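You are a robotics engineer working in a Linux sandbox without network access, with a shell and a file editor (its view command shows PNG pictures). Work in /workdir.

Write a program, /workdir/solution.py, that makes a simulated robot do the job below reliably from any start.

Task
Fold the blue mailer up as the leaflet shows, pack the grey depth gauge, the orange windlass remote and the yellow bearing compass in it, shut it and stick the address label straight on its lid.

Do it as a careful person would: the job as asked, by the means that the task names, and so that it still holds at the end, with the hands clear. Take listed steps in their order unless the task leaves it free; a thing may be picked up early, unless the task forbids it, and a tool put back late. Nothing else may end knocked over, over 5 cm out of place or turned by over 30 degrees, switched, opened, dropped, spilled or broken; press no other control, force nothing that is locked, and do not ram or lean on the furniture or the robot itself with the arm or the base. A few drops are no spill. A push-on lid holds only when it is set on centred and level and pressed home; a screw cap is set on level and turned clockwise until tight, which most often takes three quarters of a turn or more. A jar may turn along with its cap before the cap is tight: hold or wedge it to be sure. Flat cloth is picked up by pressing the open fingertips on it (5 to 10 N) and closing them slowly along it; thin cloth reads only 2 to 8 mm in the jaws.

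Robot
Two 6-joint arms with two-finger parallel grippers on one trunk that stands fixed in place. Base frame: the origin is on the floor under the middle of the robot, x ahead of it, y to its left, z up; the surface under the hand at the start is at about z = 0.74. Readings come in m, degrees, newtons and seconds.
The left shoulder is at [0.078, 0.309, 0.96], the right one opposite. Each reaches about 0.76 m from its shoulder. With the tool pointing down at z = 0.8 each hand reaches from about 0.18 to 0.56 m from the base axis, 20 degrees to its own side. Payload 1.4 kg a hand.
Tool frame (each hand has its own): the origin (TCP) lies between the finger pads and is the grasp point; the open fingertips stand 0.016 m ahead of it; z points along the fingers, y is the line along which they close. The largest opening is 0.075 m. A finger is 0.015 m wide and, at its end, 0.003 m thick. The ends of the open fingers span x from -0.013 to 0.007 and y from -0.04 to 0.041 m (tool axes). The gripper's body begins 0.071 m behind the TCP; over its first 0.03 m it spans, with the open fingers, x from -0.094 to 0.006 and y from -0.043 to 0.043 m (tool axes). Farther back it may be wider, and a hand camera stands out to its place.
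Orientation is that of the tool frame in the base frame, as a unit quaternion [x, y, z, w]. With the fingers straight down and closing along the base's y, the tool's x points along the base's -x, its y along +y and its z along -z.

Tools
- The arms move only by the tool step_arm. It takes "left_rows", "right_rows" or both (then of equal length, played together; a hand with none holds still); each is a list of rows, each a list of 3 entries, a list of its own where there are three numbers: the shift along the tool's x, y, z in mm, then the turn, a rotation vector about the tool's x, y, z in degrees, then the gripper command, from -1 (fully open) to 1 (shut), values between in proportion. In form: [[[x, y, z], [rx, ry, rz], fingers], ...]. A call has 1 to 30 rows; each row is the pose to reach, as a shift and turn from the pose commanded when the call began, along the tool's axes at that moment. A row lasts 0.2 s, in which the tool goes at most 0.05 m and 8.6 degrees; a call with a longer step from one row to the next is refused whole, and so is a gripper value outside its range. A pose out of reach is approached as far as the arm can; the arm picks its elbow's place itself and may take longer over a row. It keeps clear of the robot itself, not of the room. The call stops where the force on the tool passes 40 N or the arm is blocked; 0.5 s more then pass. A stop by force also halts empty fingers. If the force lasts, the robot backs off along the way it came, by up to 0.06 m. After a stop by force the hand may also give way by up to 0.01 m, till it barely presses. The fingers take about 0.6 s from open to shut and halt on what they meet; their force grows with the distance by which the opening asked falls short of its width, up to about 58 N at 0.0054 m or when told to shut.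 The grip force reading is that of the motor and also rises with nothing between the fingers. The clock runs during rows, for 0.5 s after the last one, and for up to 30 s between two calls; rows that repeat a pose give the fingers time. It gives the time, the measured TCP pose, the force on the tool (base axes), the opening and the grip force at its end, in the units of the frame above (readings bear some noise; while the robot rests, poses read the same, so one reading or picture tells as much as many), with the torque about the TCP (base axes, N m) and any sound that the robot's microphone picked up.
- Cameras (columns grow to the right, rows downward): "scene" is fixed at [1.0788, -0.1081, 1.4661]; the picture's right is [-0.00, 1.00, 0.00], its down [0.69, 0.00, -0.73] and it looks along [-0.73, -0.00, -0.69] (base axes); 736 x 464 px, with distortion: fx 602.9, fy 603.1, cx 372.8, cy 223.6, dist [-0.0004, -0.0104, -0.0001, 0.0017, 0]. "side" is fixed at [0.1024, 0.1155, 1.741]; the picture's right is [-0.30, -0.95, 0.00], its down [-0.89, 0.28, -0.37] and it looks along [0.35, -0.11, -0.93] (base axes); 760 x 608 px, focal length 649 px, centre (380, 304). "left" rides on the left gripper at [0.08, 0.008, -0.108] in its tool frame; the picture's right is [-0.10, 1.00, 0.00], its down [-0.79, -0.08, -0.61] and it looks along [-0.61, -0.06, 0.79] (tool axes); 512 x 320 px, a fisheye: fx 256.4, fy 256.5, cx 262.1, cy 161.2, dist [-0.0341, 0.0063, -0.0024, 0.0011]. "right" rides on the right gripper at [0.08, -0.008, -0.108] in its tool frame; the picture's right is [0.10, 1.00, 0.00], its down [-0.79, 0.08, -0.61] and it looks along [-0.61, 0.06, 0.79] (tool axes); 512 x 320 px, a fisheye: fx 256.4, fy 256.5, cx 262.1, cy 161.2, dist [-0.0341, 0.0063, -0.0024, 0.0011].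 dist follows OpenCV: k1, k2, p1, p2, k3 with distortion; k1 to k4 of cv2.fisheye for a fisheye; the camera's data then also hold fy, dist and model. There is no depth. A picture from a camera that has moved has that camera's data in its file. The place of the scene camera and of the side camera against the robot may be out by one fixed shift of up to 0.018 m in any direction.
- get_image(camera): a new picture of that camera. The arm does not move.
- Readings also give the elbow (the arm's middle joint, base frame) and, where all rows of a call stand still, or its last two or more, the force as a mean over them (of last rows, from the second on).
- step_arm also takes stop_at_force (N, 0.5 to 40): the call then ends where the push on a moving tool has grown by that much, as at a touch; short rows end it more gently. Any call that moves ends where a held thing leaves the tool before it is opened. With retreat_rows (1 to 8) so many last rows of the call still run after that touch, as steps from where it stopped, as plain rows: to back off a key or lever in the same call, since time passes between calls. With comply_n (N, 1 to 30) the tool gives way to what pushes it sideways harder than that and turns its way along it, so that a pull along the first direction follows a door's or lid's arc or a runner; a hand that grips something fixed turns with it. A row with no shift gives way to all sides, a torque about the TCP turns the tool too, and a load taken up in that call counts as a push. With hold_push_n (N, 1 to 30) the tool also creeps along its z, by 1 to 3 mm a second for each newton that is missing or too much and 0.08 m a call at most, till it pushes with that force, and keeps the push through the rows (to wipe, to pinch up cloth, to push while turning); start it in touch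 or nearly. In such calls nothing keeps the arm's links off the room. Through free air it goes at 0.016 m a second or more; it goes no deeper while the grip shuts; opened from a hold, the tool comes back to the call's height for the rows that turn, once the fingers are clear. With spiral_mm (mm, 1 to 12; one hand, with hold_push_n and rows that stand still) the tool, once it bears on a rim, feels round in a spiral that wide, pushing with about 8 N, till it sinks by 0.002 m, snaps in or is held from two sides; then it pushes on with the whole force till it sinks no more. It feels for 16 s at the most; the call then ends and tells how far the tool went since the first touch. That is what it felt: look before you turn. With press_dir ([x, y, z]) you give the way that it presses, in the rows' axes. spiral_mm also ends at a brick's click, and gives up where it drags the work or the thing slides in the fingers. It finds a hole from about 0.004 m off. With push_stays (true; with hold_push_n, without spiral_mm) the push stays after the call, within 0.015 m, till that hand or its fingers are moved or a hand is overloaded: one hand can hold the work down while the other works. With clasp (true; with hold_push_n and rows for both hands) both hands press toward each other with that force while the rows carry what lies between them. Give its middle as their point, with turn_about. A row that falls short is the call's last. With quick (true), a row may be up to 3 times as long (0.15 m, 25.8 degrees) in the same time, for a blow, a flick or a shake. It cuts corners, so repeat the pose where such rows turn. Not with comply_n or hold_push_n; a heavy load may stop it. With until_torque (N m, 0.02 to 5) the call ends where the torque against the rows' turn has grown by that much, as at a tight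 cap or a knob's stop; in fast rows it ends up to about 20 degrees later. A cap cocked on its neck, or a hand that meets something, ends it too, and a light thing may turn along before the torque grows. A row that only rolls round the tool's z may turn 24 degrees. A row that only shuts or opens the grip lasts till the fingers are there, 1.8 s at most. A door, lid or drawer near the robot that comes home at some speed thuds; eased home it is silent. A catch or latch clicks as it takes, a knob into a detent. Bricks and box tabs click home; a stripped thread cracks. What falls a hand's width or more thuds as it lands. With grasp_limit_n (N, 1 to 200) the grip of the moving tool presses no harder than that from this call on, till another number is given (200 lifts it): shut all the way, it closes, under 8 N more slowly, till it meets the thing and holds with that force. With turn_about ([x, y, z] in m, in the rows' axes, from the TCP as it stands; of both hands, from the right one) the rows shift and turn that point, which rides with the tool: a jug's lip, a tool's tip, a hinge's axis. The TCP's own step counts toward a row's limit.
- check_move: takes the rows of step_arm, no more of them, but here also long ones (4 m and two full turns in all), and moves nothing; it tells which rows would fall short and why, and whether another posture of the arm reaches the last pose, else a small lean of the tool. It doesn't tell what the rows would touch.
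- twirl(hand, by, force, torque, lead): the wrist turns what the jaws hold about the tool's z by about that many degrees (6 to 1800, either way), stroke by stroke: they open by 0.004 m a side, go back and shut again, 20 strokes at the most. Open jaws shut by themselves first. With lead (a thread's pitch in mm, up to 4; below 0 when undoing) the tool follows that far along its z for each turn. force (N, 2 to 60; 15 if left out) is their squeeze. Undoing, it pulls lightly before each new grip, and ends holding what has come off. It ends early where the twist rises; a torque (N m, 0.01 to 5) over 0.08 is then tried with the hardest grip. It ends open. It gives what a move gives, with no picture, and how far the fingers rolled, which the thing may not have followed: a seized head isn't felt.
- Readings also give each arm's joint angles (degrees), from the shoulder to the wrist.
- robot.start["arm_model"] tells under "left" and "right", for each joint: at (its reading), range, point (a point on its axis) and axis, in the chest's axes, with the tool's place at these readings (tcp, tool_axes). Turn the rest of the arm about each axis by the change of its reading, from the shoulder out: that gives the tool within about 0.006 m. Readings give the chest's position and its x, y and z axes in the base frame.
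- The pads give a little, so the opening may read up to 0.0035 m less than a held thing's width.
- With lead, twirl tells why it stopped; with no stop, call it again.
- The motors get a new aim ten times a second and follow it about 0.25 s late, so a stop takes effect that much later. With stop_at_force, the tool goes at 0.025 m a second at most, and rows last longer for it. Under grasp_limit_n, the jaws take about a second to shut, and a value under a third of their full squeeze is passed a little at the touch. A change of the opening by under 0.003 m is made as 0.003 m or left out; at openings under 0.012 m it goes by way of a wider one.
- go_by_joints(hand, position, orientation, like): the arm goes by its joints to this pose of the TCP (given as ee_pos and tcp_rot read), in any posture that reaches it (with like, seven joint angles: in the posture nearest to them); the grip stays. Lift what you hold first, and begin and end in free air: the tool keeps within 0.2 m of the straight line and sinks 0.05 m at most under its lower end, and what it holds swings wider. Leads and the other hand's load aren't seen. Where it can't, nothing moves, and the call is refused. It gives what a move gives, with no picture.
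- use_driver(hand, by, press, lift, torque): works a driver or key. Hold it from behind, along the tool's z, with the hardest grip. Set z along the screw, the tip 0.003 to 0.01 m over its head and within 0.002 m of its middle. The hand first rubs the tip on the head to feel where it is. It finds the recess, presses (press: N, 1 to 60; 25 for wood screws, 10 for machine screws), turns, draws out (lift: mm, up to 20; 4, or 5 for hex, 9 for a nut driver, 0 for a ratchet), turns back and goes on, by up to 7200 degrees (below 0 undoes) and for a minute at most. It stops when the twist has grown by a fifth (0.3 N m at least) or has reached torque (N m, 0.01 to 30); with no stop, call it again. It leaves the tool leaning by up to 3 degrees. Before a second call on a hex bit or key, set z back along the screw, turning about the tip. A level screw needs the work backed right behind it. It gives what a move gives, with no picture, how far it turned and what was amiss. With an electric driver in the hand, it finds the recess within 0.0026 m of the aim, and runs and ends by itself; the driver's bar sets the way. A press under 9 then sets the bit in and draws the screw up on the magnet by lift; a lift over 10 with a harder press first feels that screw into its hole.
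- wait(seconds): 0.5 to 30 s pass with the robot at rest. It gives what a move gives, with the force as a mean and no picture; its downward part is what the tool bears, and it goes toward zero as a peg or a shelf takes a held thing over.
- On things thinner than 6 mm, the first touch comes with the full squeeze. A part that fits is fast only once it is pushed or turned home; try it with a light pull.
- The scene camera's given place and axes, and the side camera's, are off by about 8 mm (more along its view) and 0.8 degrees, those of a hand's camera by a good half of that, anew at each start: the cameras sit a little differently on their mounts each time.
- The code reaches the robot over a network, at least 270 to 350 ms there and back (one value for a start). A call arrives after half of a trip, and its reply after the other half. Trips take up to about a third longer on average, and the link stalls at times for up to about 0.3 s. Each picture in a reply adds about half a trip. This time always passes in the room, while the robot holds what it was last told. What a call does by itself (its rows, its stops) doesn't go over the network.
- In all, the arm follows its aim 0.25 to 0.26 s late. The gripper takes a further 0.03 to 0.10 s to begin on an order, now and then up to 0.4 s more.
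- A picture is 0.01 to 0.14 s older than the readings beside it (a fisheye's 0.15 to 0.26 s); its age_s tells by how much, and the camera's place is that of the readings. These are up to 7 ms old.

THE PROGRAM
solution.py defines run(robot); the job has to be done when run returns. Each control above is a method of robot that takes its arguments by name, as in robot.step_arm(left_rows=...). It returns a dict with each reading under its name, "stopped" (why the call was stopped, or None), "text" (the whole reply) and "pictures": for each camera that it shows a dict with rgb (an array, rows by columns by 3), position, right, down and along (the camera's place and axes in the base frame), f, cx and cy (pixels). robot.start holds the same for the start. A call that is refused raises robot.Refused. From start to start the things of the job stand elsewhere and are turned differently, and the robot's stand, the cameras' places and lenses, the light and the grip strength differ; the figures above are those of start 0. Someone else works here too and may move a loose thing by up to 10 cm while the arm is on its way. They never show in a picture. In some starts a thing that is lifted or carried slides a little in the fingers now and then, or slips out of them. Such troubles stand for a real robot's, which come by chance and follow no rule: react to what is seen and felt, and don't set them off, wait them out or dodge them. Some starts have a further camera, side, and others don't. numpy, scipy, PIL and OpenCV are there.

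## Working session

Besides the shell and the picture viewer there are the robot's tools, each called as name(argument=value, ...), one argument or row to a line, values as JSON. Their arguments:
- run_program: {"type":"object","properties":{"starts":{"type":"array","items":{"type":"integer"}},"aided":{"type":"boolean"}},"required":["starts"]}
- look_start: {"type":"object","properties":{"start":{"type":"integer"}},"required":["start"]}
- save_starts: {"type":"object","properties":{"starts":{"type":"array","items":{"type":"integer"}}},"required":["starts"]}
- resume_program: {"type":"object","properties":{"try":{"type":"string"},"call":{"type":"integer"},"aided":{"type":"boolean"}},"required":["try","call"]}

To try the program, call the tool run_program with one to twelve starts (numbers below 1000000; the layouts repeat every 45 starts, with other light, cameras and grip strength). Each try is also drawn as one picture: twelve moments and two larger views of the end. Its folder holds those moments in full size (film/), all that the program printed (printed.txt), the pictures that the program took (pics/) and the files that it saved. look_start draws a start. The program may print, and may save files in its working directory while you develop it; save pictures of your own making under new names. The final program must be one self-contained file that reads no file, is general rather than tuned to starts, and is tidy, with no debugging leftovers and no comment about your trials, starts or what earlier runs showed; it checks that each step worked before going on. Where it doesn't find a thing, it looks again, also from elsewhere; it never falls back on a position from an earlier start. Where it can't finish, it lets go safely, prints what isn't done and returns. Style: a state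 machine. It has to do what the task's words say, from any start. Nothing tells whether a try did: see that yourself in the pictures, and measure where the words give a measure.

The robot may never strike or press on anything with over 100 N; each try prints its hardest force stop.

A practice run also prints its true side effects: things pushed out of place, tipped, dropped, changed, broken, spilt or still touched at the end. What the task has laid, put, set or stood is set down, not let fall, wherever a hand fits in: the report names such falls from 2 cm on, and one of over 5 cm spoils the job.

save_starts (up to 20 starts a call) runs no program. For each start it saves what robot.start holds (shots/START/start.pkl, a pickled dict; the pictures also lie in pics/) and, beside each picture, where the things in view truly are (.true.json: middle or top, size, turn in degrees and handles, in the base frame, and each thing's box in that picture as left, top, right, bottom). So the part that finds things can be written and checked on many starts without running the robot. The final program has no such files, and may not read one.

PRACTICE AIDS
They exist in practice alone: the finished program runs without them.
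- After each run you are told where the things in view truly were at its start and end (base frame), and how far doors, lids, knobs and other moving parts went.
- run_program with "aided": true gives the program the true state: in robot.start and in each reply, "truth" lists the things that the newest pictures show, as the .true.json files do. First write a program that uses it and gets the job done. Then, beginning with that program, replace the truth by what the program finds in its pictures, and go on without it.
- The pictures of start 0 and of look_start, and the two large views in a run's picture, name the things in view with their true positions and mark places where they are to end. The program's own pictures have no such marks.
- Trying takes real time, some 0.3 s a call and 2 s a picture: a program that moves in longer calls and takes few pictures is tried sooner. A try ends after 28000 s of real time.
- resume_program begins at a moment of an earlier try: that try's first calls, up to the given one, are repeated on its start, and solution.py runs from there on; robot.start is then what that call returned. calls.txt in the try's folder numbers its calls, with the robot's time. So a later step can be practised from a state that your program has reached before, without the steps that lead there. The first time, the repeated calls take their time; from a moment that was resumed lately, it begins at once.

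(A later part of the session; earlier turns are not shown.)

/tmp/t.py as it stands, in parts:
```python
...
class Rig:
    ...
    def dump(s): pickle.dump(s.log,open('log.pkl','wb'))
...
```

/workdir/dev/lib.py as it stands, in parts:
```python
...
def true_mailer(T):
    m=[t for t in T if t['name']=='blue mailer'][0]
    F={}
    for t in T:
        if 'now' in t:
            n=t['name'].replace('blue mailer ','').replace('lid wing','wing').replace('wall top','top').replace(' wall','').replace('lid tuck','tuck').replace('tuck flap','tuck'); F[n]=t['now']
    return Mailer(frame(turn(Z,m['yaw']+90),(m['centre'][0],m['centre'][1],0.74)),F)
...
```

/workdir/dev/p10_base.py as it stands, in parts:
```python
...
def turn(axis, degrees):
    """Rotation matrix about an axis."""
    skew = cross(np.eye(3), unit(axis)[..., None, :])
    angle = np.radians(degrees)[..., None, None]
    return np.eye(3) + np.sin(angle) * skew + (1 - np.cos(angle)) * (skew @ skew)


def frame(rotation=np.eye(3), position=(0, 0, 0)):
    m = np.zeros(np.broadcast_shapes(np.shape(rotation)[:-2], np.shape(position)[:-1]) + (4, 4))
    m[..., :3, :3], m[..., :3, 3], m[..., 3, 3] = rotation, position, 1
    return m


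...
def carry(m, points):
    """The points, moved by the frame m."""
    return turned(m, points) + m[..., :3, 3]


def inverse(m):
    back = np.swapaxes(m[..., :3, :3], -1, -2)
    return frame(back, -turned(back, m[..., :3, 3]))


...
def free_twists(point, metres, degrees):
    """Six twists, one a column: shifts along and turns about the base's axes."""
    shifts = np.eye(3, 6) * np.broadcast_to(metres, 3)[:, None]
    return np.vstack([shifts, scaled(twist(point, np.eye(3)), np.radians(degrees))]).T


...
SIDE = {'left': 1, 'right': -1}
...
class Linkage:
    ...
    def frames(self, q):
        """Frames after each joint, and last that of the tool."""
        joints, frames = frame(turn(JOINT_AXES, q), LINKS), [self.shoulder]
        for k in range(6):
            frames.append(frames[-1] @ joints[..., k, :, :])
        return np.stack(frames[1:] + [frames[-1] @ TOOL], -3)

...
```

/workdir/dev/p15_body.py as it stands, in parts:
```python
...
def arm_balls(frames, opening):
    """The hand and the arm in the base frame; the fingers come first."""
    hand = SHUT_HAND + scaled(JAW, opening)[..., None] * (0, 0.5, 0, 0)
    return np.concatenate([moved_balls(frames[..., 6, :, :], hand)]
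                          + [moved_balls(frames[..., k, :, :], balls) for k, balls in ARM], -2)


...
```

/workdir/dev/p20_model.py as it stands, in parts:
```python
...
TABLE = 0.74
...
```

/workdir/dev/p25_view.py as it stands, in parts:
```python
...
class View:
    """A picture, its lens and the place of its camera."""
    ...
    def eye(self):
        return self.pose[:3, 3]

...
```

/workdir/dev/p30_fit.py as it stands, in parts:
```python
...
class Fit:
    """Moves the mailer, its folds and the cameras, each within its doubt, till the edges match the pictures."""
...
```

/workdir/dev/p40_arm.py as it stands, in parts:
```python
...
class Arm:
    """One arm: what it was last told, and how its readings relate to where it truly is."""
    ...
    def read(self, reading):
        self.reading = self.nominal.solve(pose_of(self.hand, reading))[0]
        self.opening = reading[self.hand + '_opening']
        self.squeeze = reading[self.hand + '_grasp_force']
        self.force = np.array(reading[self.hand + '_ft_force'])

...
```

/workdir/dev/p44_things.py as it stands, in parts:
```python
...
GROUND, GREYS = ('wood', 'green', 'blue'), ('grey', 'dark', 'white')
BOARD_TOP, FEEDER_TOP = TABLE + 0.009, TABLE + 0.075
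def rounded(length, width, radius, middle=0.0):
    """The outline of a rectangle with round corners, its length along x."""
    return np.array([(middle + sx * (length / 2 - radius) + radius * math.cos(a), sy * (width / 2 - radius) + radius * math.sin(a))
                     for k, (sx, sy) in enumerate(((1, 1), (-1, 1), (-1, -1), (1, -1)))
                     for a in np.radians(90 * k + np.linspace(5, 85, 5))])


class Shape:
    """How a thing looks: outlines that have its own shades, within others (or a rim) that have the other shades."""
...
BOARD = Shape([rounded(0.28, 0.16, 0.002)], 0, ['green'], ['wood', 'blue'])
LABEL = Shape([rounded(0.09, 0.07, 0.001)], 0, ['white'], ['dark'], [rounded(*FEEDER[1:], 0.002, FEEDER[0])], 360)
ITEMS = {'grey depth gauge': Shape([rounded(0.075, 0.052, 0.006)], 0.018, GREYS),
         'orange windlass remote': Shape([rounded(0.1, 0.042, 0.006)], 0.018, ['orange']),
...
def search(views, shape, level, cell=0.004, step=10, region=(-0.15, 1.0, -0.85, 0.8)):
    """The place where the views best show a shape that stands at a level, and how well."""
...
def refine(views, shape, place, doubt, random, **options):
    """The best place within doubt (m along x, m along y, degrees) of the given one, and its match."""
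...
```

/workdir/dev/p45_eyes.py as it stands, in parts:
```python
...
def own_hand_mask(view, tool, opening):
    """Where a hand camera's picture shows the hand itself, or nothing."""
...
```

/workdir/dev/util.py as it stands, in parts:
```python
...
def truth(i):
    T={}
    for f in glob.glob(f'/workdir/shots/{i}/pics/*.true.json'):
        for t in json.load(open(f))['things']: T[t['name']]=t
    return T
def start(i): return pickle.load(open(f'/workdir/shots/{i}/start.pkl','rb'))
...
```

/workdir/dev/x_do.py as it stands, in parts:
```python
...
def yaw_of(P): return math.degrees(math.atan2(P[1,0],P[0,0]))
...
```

View /workdir/v/a.png

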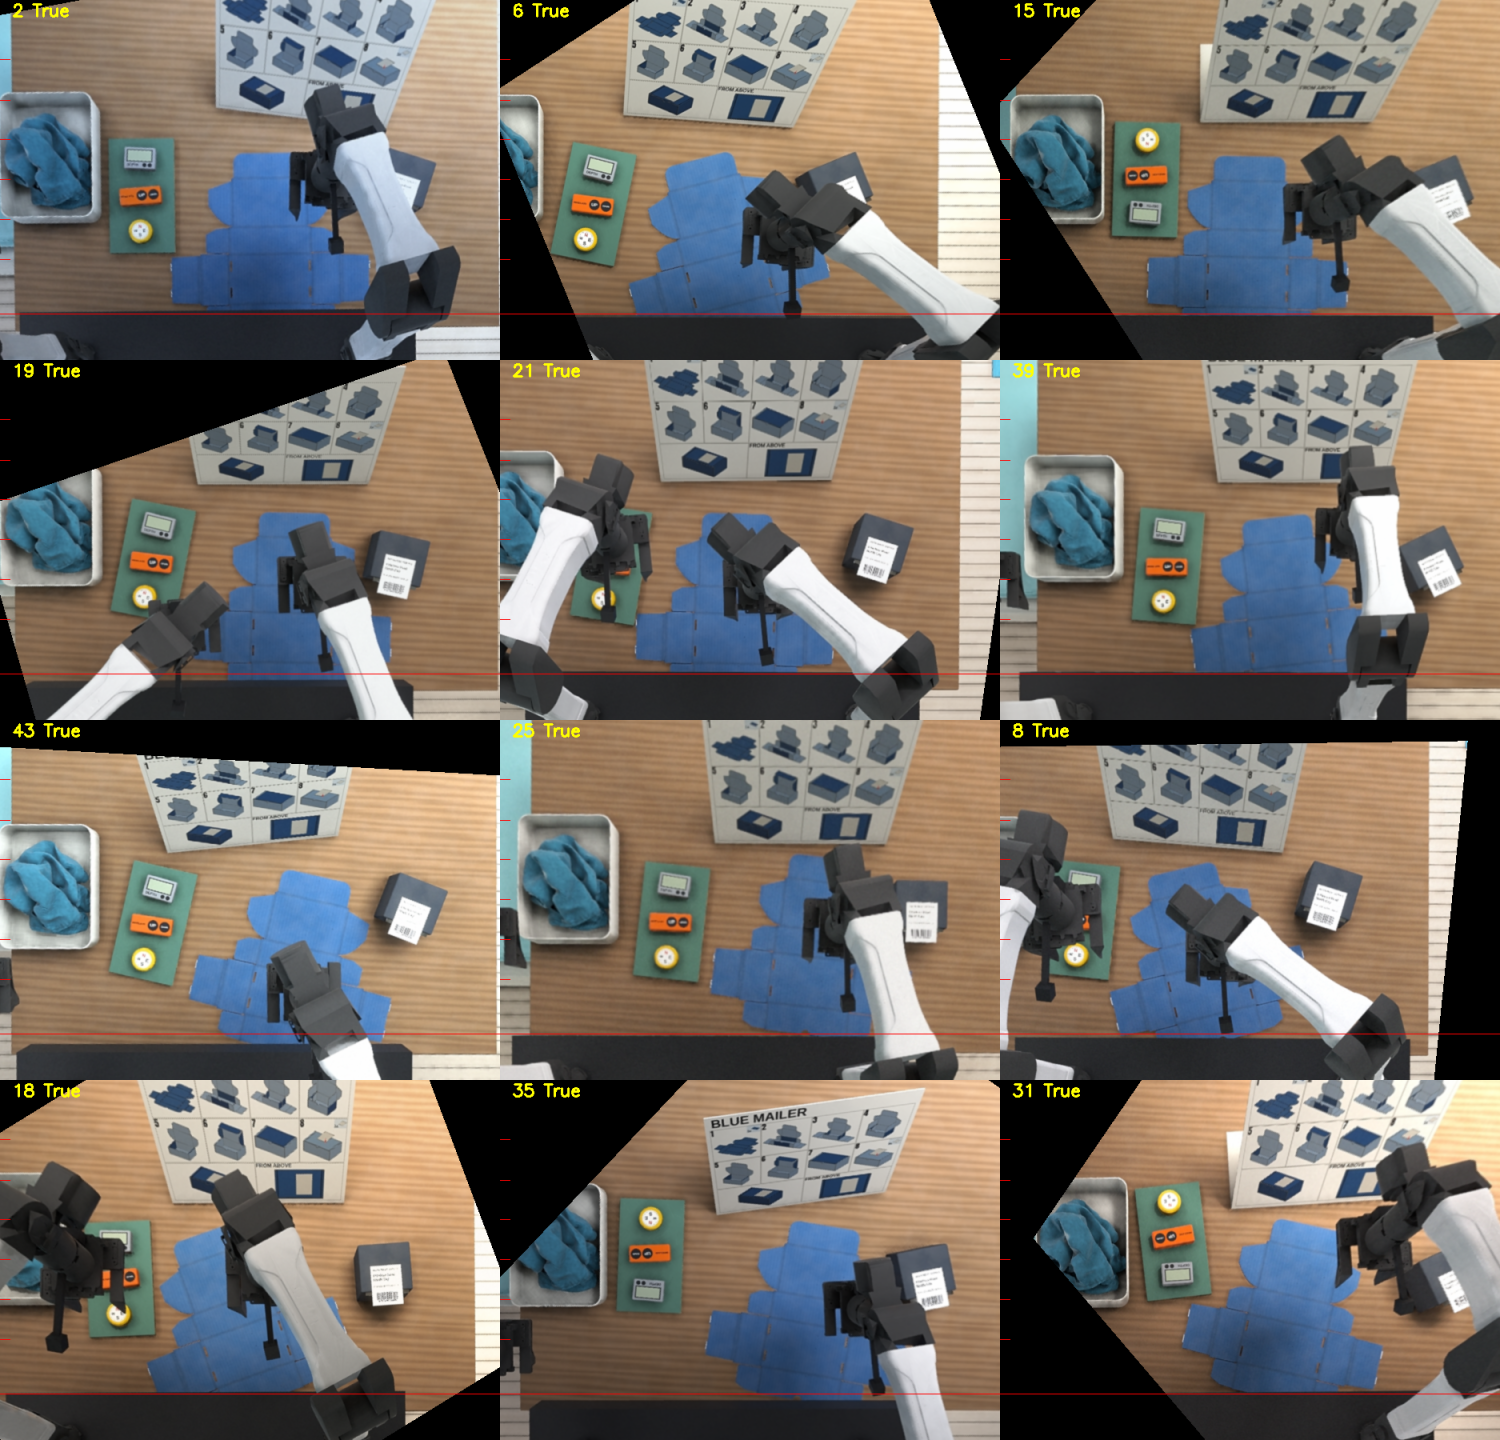

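```bash
cd /workdir/dev; export OMP_NUM_THREADS=1 OPENBLAS_NUM_THREADS=1; python t27.py "[(x,y,w) for w in (-45,-30,-15,15,30,45) for x in (.29,.32,.35) for y in (-.12,)]" | sed 's/pil.*pf/pf/'; cat t8.py
```

```text
0.29 -0.12 -45 pf 0.0/ 0.9 Pf 0.7/ 0.9 cel 1.4/-3.0 cer-3.0/-3.0 h56 0.9 h78 0.1 h92-0.9 rl 0.2 rr-3.0
0.32 -0.12 -45 pf-0.3/ 0.9 Pf 1.1/ 0.9 cel 1.2/-3.0 cer-1.5/-3.0 h56 1.3 h78 0.0 h92-0.9 rl 0.2 rr-1.4
0.35 -0.12 -45 pf-3.0/ 0.9 Pf 1.3/ 0.9 cel 1.1/-3.0 cer-0.5/-3.0 h56 1.7 h78 0.7 h92-0.3 rl 0.2 rr-0.5
0.29 -0.12 -30 pf 0.6/ 0.9 Pf 0.4/ 0.4 cel 0.7/-3.0 cer-2.6/-3.0 h56 0.6 h78 0.1 h92-0.9 rl 0.2 rr-2.9
0.32 -0.12 -30 pf 0.5/ 0.9 Pf 0.7/ 0.8 cel 0.8/-3.0 cer-0.8/-3.0 h56 0.9 h78 0.1 h92-1.0 rl 0.2 rr-1.0
0.35 -0.12 -30 pf 0.1/ 0.9 Pf 0.9/ 0.9 cel 0.8/-3.0 cer 0.2/-3.0 h56 1.6 h78 0.9 h92-0.0 rl 0.2 rr-0.2
0.29 -0.12 -15 pf-3.0/-0.8 Pf-0.8/-0.9 cel-3.0/ 0.6 cer-3.0/-3.0 h56 0.5 h78 0.0 h92-1.3 rl 0.2 rr-2.3
0.32 -0.12 -15 pf-0.4/ 0.9 Pf 0.0/-0.1 cel-3.0/ 0.8 cer-3.0/-3.0 h56 1.2 h78 0.4 h92-1.0 rl 0.2 rr-0.8
0.35 -0.12 -15 pf 0.9/ 0.9 Pf 0.8/ 0.6 cel-3.0/ 0.9 cer-3.0/-0.5 h56 1.6 h78 1.4 h92 0.1 rl 0.2 rr 0.1
0.29 -0.12  15 pf-1.8/-0.5 Pf-1.9/-0.9 cel-3.1/-1.3 cer-3.0/ 1.6 h56 1.4 h78 1.2 h92-0.2 rl-2.5 rr 0.2
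0.32 -0.12  15 pf 0.6/ 0.8 Pf-0.7/-0.0 cel-3.6/ 0.0 cer-3.3/ 1.6 h56 1.6 h78 1.6 h92 0.9 rl-0.4 rr 0.2
0.35 -0.12  15 pf 1.0/ 0.9 Pf 0.1/ 0.4 cel-4.1/ 0.9 cer-3.9/ 1.6 h56 1.7 h78 1.6 h92 1.3 rl 0.2 rr 0.2
0.29 -0.12  30 pf-1.3/ 0.9 Pf-0.9/ 0.2 cel-3.0/-2.6 cer-4.1/ 1.6 h56 1.6 h78 1.6 h92 1.1 rl-2.7 rr 0.2
0.32 -0.12  30 pf 0.9/ 0.9 Pf-0.3/ 0.8 cel-3.0/-1.3 cer-4.6/ 1.6 h56 1.7 h78 1.6 h92 1.4 rl-1.1 rr 0.2
0.35 -0.12  30 pf 0.9/ 0.9 Pf 0.4/ 0.9 cel-3.0/-0.1 cer-5.3/ 1.6 h56 1.2 h78 1.6 h92 1.4 rl 0.0 rr 0.2
0.29 -0.12  45 pf-1.0/ 0.9 Pf-0.7/ 0.9 cel-3.0/-3.0 cer-5.3/ 1.6 h56 1.6 h78 1.6 h92 1.4 rl-3.0 rr 0.2
0.32 -0.12  45 pf 0.9/ 0.9 Pf 0.1/ 0.9 cel-3.0/-1.5 cer-5.5/ 1.6 h56 1.3 h78 1.6 h92 1.4 rl-1.5 rr 0.2
0.35 -0.12  45 pf 0.9/ 0.9 Pf 0.3/ 1.1 cel-3.0/-0.8 cer-6.2/ 1.6 h56 0.9 h78 1.6 h92 1.5 rl-0.4 rr 0.2
231.48545718193054
from lib import *
def cal(i):
    S=start(i); V=[]
    M=true_mailer(list(truth(i).values()))
    for cam in('scene','side'):
        if cam in S['pictures']:
            v=View(S['pictures'][cam]); v.camera=cam; v.slack=free_twists(v.eye,0.008,0.6)
            arms={h:Arm(h,S) for h in SIDE}
            v.robot=np.vstack([arm_balls(a.true.frames(a.joints),a.opening)+(0,0,0,.02) for a in arms.values()])
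            f=Fit(M,[v],np.zeros((6,0)),{}); V.append(v)
    return V
if __name__=='__main__':
    D={}
    for i in list(range(48))+[90,91]:
        T=truth(i)
        for v in cal(i):
            def at(name,key,pts,z,dyaw=0):
                t=T[name]; P=carry(frame(turn(Z,t['yaw']),(*t['centre'][:2],z)),np.array([(x,y,0) for x,y in pts])); px=v.project(P)
                ok=v.shows(px)&~v.hidden(P)
                if ok.all(): D.setdefault(key,[]).append(np.median(v.sample(v.smooth,px[None])[0],0))
            at('grey depth gauge','gauge rim',[(.033,0),(-.033,0),(.033,.01),(-.033,-.01),(.033,-.01),(-.033,.01)],.767)
            at('grey depth gauge','gauge lcd',[(0,0),(.01,0),(-.01,0)],.767)
            at('orange windlass remote','remote',[(x,y) for x in(-.04,-.02,0,.02,.04) for y in(-.017,.017)],.767)
            at('yellow bearing compass','compass rim',[(.025*np.cos(a),.025*np.sin(a)) for a in range(7)],.766)
            at('yellow bearing compass','compass face',[(.007*np.cos(a),.007*np.sin(a)) for a in range(7)],.768)
            at('orange windlass remote','board',[(x,y) for x in(-.066,.066) for y in(-.1,-.05,0,.05,.1)],.749)
            at('address label','label',[(x,y) for x in(-.031,.031) for y in(-.03,0,.03)],.815)
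            at('address label','feeder',[(x,y) for x in(-.048,.048) for y in(-.005,0,.005)],.815)
            at('blue mailer','card',[(x,y) for x in(-.05,.05) for y in(-.04,0,.04)],.743)
            at('blue mailer','table',[(x,y) for x in(-.19,.19) for y in(-.1,.1,.12)],.74)
    for k,c in D.items():
        c=np.array(c)+8; f=np.c_[np.log(c[:,0]/c[:,1]),np.log(c[:,2]/c[:,1]),c.mean(1)-8]
        print('%-13s'%k,len(c),*[np.percentile(f[:,a],[2,10,50,90,98]).round(2) for a in range(3)])
```

```bash
cd /workdir/dev; cat >> p44_things.py <<'E'
E
python - <<'E'
s=open('p44_things.py').read()
s=s.replace("ITEMS = {","LEAFLET = Shape([rounded(0.03, 0.42, 0.001, 0.015)], 0, GREYS, around=[rounded(0.055, 0.48, 0.001, 0.0025)], turns=360)\nITEMS = {")
open('p44_things.py','w').write(s)
E
cat > t29.py <<'E'
from lib import *
exec(open('x_do.py').read())
import multiprocessing as mp
def cal(i):
    S=start(i); V=[]; M=true_mailer(list(truth(i).values())); arms={h:Arm(h,S) for h in SIDE}
    for cam in S['pictures']:
        v=View(S['pictures'][cam]); v.camera=cam; v.slack=free_twists(v.eye,0.008,0.6) if cam not in SIDE else free_twists(v.eye,0.012,3)
        v.robot=np.vstack([arm_balls(a.true.frames(a.joints),a.opening)+(0,0,0,.02) for h,a in arms.items() if h!=cam])
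        if cam in SIDE: v.mask=own_hand_mask(v,arms[cam].pose,.075)
        f=Fit(M,[v],np.zeros((6,0)),{},rounds=11)
        if f.quality>.5 or cam not in SIDE: V.append(v)
    return V
def one(i):
    V=cal(i); rnd=np.random.default_rng(0); F=[v for v in V if v.camera not in SIDE]
    P,q=search(F,BOARD,BOARD_TOP); B,m=refine(F,BOARD,P,(.01,.01,8),rnd)
    if B[0,0]<0: B=B@frame(turn(Z,180))
    W=[v for v in V if v.camera!='scene']
    L,ql=search(W,LEAFLET,TABLE,0.004,3,(0.55,1.0,-.6,.4)) if W else (frame(np.eye(3),(.64,-.1,TABLE)),0)
    return i,B,m,L,ql,[v.camera for v in W]
if __name__=='__main__':
    with mp.Pool(2) as pool: R=pool.map(one,range(45))
    pickle.dump({r[0]:r[1:] for r in R},open('things.pkl','wb'))
    for i,B,m,L,ql,c in R:
        M=true_mailer(list(truth(i).values())); tip=carry(M.place,np.array([(.308,.065,0),(.308,-.065,0)]))
        print(i,'x0 %.3f'%M.place[0,3],'board',B[:2,3],round(yaw_of(B)),'%.2f'%m,'leaflet',L[:2,3],round(yaw_of(L)),'%.2f'%ql,'gap %.3f'%-carry(inverse(L),tip)[:,0].max(),''.join(x[0] for x in c))
E
export OMP_NUM_THREADS=1 OPENBLAS_NUM_THREADS=1; time python t29.py
```

```text
0 x0 0.360 board [0.489 0.167] -8 0.74 leaflet [ 0.69 -0.16] 0 0.74 gap 0.015 rls
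1 x0 0.360 board [0.537 0.231] -2 0.78 leaflet [ 0.734 -0.12 ] -6 0.77 gap 0.076 rls
2 x0 0.243 board [0.45  0.189] 0 0.59 leaflet [ 0.634 -0.2  ] -9 0.86 gap 0.084 rls
3 x0 0.360 board [0.468 0.272] -5 0.76 leaflet [0.842 0.268] -66 0.74 gap -0.155 rls
4 x0 0.401 board [0.6   0.237] -2 0.66 leaflet [ 0.79  -0.052] 3 0.80 gap 0.078 rls
5 x0 0.345 board [0.534 0.319] -7 0.67 leaflet [ 0.734 -0.012] 0 0.80 gap 0.080 rls
6 x0 0.245 board [0.43  0.316] -11 0.79 leaflet [0.638 0.028] -3 0.73 gap 0.077 rls
7 x0 0.356 board [0.525 0.267] -10 0.75 leaflet [ 0.738 -0.056] 0 0.74 gap 0.068 rls
8 x0 0.281 board [0.452 0.322] -6 0.70 leaflet [0.638 0.04 ] -6 0.74 gap 0.040 rls
9 x0 0.319 board [0.475 0.218] -5 0.74 leaflet [ 0.686 -0.108] 0 0.86 gap 0.054 rls
10 x0 0.343 board [0.53  0.236] 0 0.71 leaflet [ 0.734 -0.16 ] -6 0.81 gap 0.087 rls
11 x0 0.350 board [0.61  0.272] 4 0.62 leaflet [ 0.69  -0.128] -6 0.88 gap 0.037 rls
12 x0 0.344 board [0.545 0.179] -2 0.62 leaflet [ 0.734 -0.148] 0 0.77 gap 0.081 rls
13 x0 0.437 board [0.577 0.117] -1 0.76 leaflet [ 0.786 -0.148] -6 0.75 gap 0.038 rls
14 x0 0.394 board [0.544 0.274] -4 0.74 leaflet [ 0.738 -0.032] 3 0.70 gap 0.029 rls
15 x0 0.242 board [0.492 0.189] -1 0.84 leaflet [ 0.638 -0.156] 0 0.81 gap 0.087 rls
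16 x0 0.303 board [0.45  0.331] -3 0.76 leaflet [0.834 0.272] -81 0.72 gap -0.369 rls
17 x0 0.394 board [0.582 0.114] -4 0.79 leaflet [ 0.79  -0.196] -3 0.81 gap 0.094 rls
18 x0 0.271 board [0.448 0.233] 2 0.80 leaflet [ 0.638 -0.112] 0 0.83 gap 0.055 rls
19 x0 0.254 board [0.445 0.164] -11 0.84 leaflet [ 0.634 -0.156] 0 0.72 gap 0.071 rls
20 x0 0.293 board [0.505 0.168] -3 0.72 leaflet [ 0.686 -0.164] 0 0.85 gap 0.079 rls
21 x0 0.245 board [0.425 0.274] -9 0.78 leaflet [0.822 0.18 ] -81 0.74 gap -0.236 rls
22 x0 0.302 board [0.431 0.269] -10 0.69 leaflet [ 0.638 -0.088] -3 0.76 gap 0.026 rls
23 x0 0.307 board [0.451 0.173] -2 0.79 leaflet [ 0.642 -0.156] 0 0.71 gap 0.025 rls
24 x0 0.301 board [0.426 0.131] -1 0.77 leaflet [ 0.638 -0.18 ] 0 0.79 gap 0.040 rls
25 x0 0.294 board [0.437 0.111] -6 0.73 leaflet [ 0.634 -0.204] 0 0.79 gap 0.027 rls
26 x0 0.398 board [0.534 0.28 ] -5 0.65 leaflet [ 0.738 -0.08 ] 3 0.72 gap 0.022 rls
27 x0 0.325 board [0.49  0.113] -3 0.68 leaflet [ 0.69  -0.148] 9 0.77 gap 0.059 rls
28 x0 0.305 board [0.486 0.184] 1 0.79 leaflet [ 0.686 -0.124] -3 0.75 gap 0.069 rls
29 x0 0.333 board [0.485 0.17 ] -5 0.71 leaflet [ 0.69 -0.16] 0 0.82 gap 0.056 rls
30 x0 0.405 board [0.537 0.178] -2 0.73 leaflet [ 0.734 -0.168] 0 0.66 gap 0.016 rls
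31 x0 0.284 board [0.545 0.13 ] 6 0.76 leaflet [ 0.642 -0.232] 3 0.83 gap 0.039 rls
32 x0 0.368 board [0.541 0.285] -2 0.74 leaflet [ 0.734 -0.056] 0 0.73 gap 0.052 rls
33 x0 0.392 board [0.586 0.124] 1 0.66 leaflet [ 0.786 -0.212] 0 0.83 gap 0.082 rls
34 x0 0.314 board [0.415 0.13 ] -1 0.68 leaflet [ 0.69  -0.216] 3 0.71 gap 0.061 rls
35 x0 0.275 board [0.509 0.18 ] -3 0.74 leaflet [ 0.634 -0.192] 6 0.78 gap 0.044 rls
36 x0 0.450 board [0.597 0.127] -7 0.65 leaflet [ 0.786 -0.208] 0 0.79 gap 0.022 rls
37 x0 0.369 board [0.522 0.272] -2 0.62 leaflet [ 0.738 -0.136] 0 0.75 gap 0.055 rls
38 x0 0.319 board [0.49  0.237] -1 0.76 leaflet [ 0.69  -0.136] 3 0.77 gap 0.056 rls
39 x0 0.240 board [0.421 0.13 ] -4 0.76 leaflet [ 0.634 -0.204] 0 0.82 gap 0.080 rls
40 x0 0.310 board [0.434 0.166] -3 0.80 leaflet [ 0.634 -0.148] -6 0.69 gap 0.007 rls
41 x0 0.325 board [0.478 0.127] -5 0.84 leaflet [ 0.69 -0.18] 0 0.85 gap 0.054 rls
42 x0 0.305 board [0.445 0.287] -1 0.68 leaflet [ 0.638 -0.06 ] 3 0.80 gap 0.024 rls
43 x0 0.259 board [0.446 0.156] -13 0.81 leaflet [ 0.638 -0.088] 6 0.78 gap 0.074 rls
44 x0 0.460 board [0.598 0.341] -1 0.68 leaflet [0.786 0.04 ] -3 0.71 gap 0.024 rls
real	0m21.269s
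user	0m37.503s
sys	0m1.670s
```

```bash
cd /workdir; ls dev | tr '\n' ' '; wc -l dev/p*.py dev/x_*.py
```

```text
e11.py e12.py e13.py e14.py e15.py e16.py e17.py e18.py e19.py e20.py e21.py e22.py e23.py e24.py e25.py e26.py e27.py e28.py e29.py e30.py e31.py e32.py e33.py e34.py e35.py e36.py last.py lay.py lib.py mk.sh mont.py old p10_base.py p15_body.py p20_model.py p25_view.py p30_fit.py p40_arm.py p42_room.py p44_things.py p45_eyes.py p50_work.py p55_flap.py p56_lid.py p57_pack.py p58_label.py pr.sh t1.py t10.py t11.py t12.py t13.py t14.py t15.py t16.py t17.py t18.py t19.py t2.py t20.py t21.py t22.py t23.py t24.py t25.py t26.py t27.py t28.py t29.py t3.py t4.py t5.py t6.py t7.py t8.py t9.py t_cal.py things.pkl util.py x_dev.py x_do.py zoom.py    180 dev/p10_base.py
    57 dev/p15_body.py
    68 dev/p20_model.py
    99 dev/p25_view.py
   208 dev/p30_fit.py
   215 dev/p40_arm.py
   119 dev/p42_room.py
    95 dev/p44_things.py
   101 dev/p45_eyes.py
   190 dev/p50_work.py
   261 dev/p55_flap.py
   107 dev/p56_lid.py
    48 dev/p57_pack.py
    42 dev/p58_label.py
    70 dev/x_dev.py
   242 dev/x_do.py
  2102 total
```

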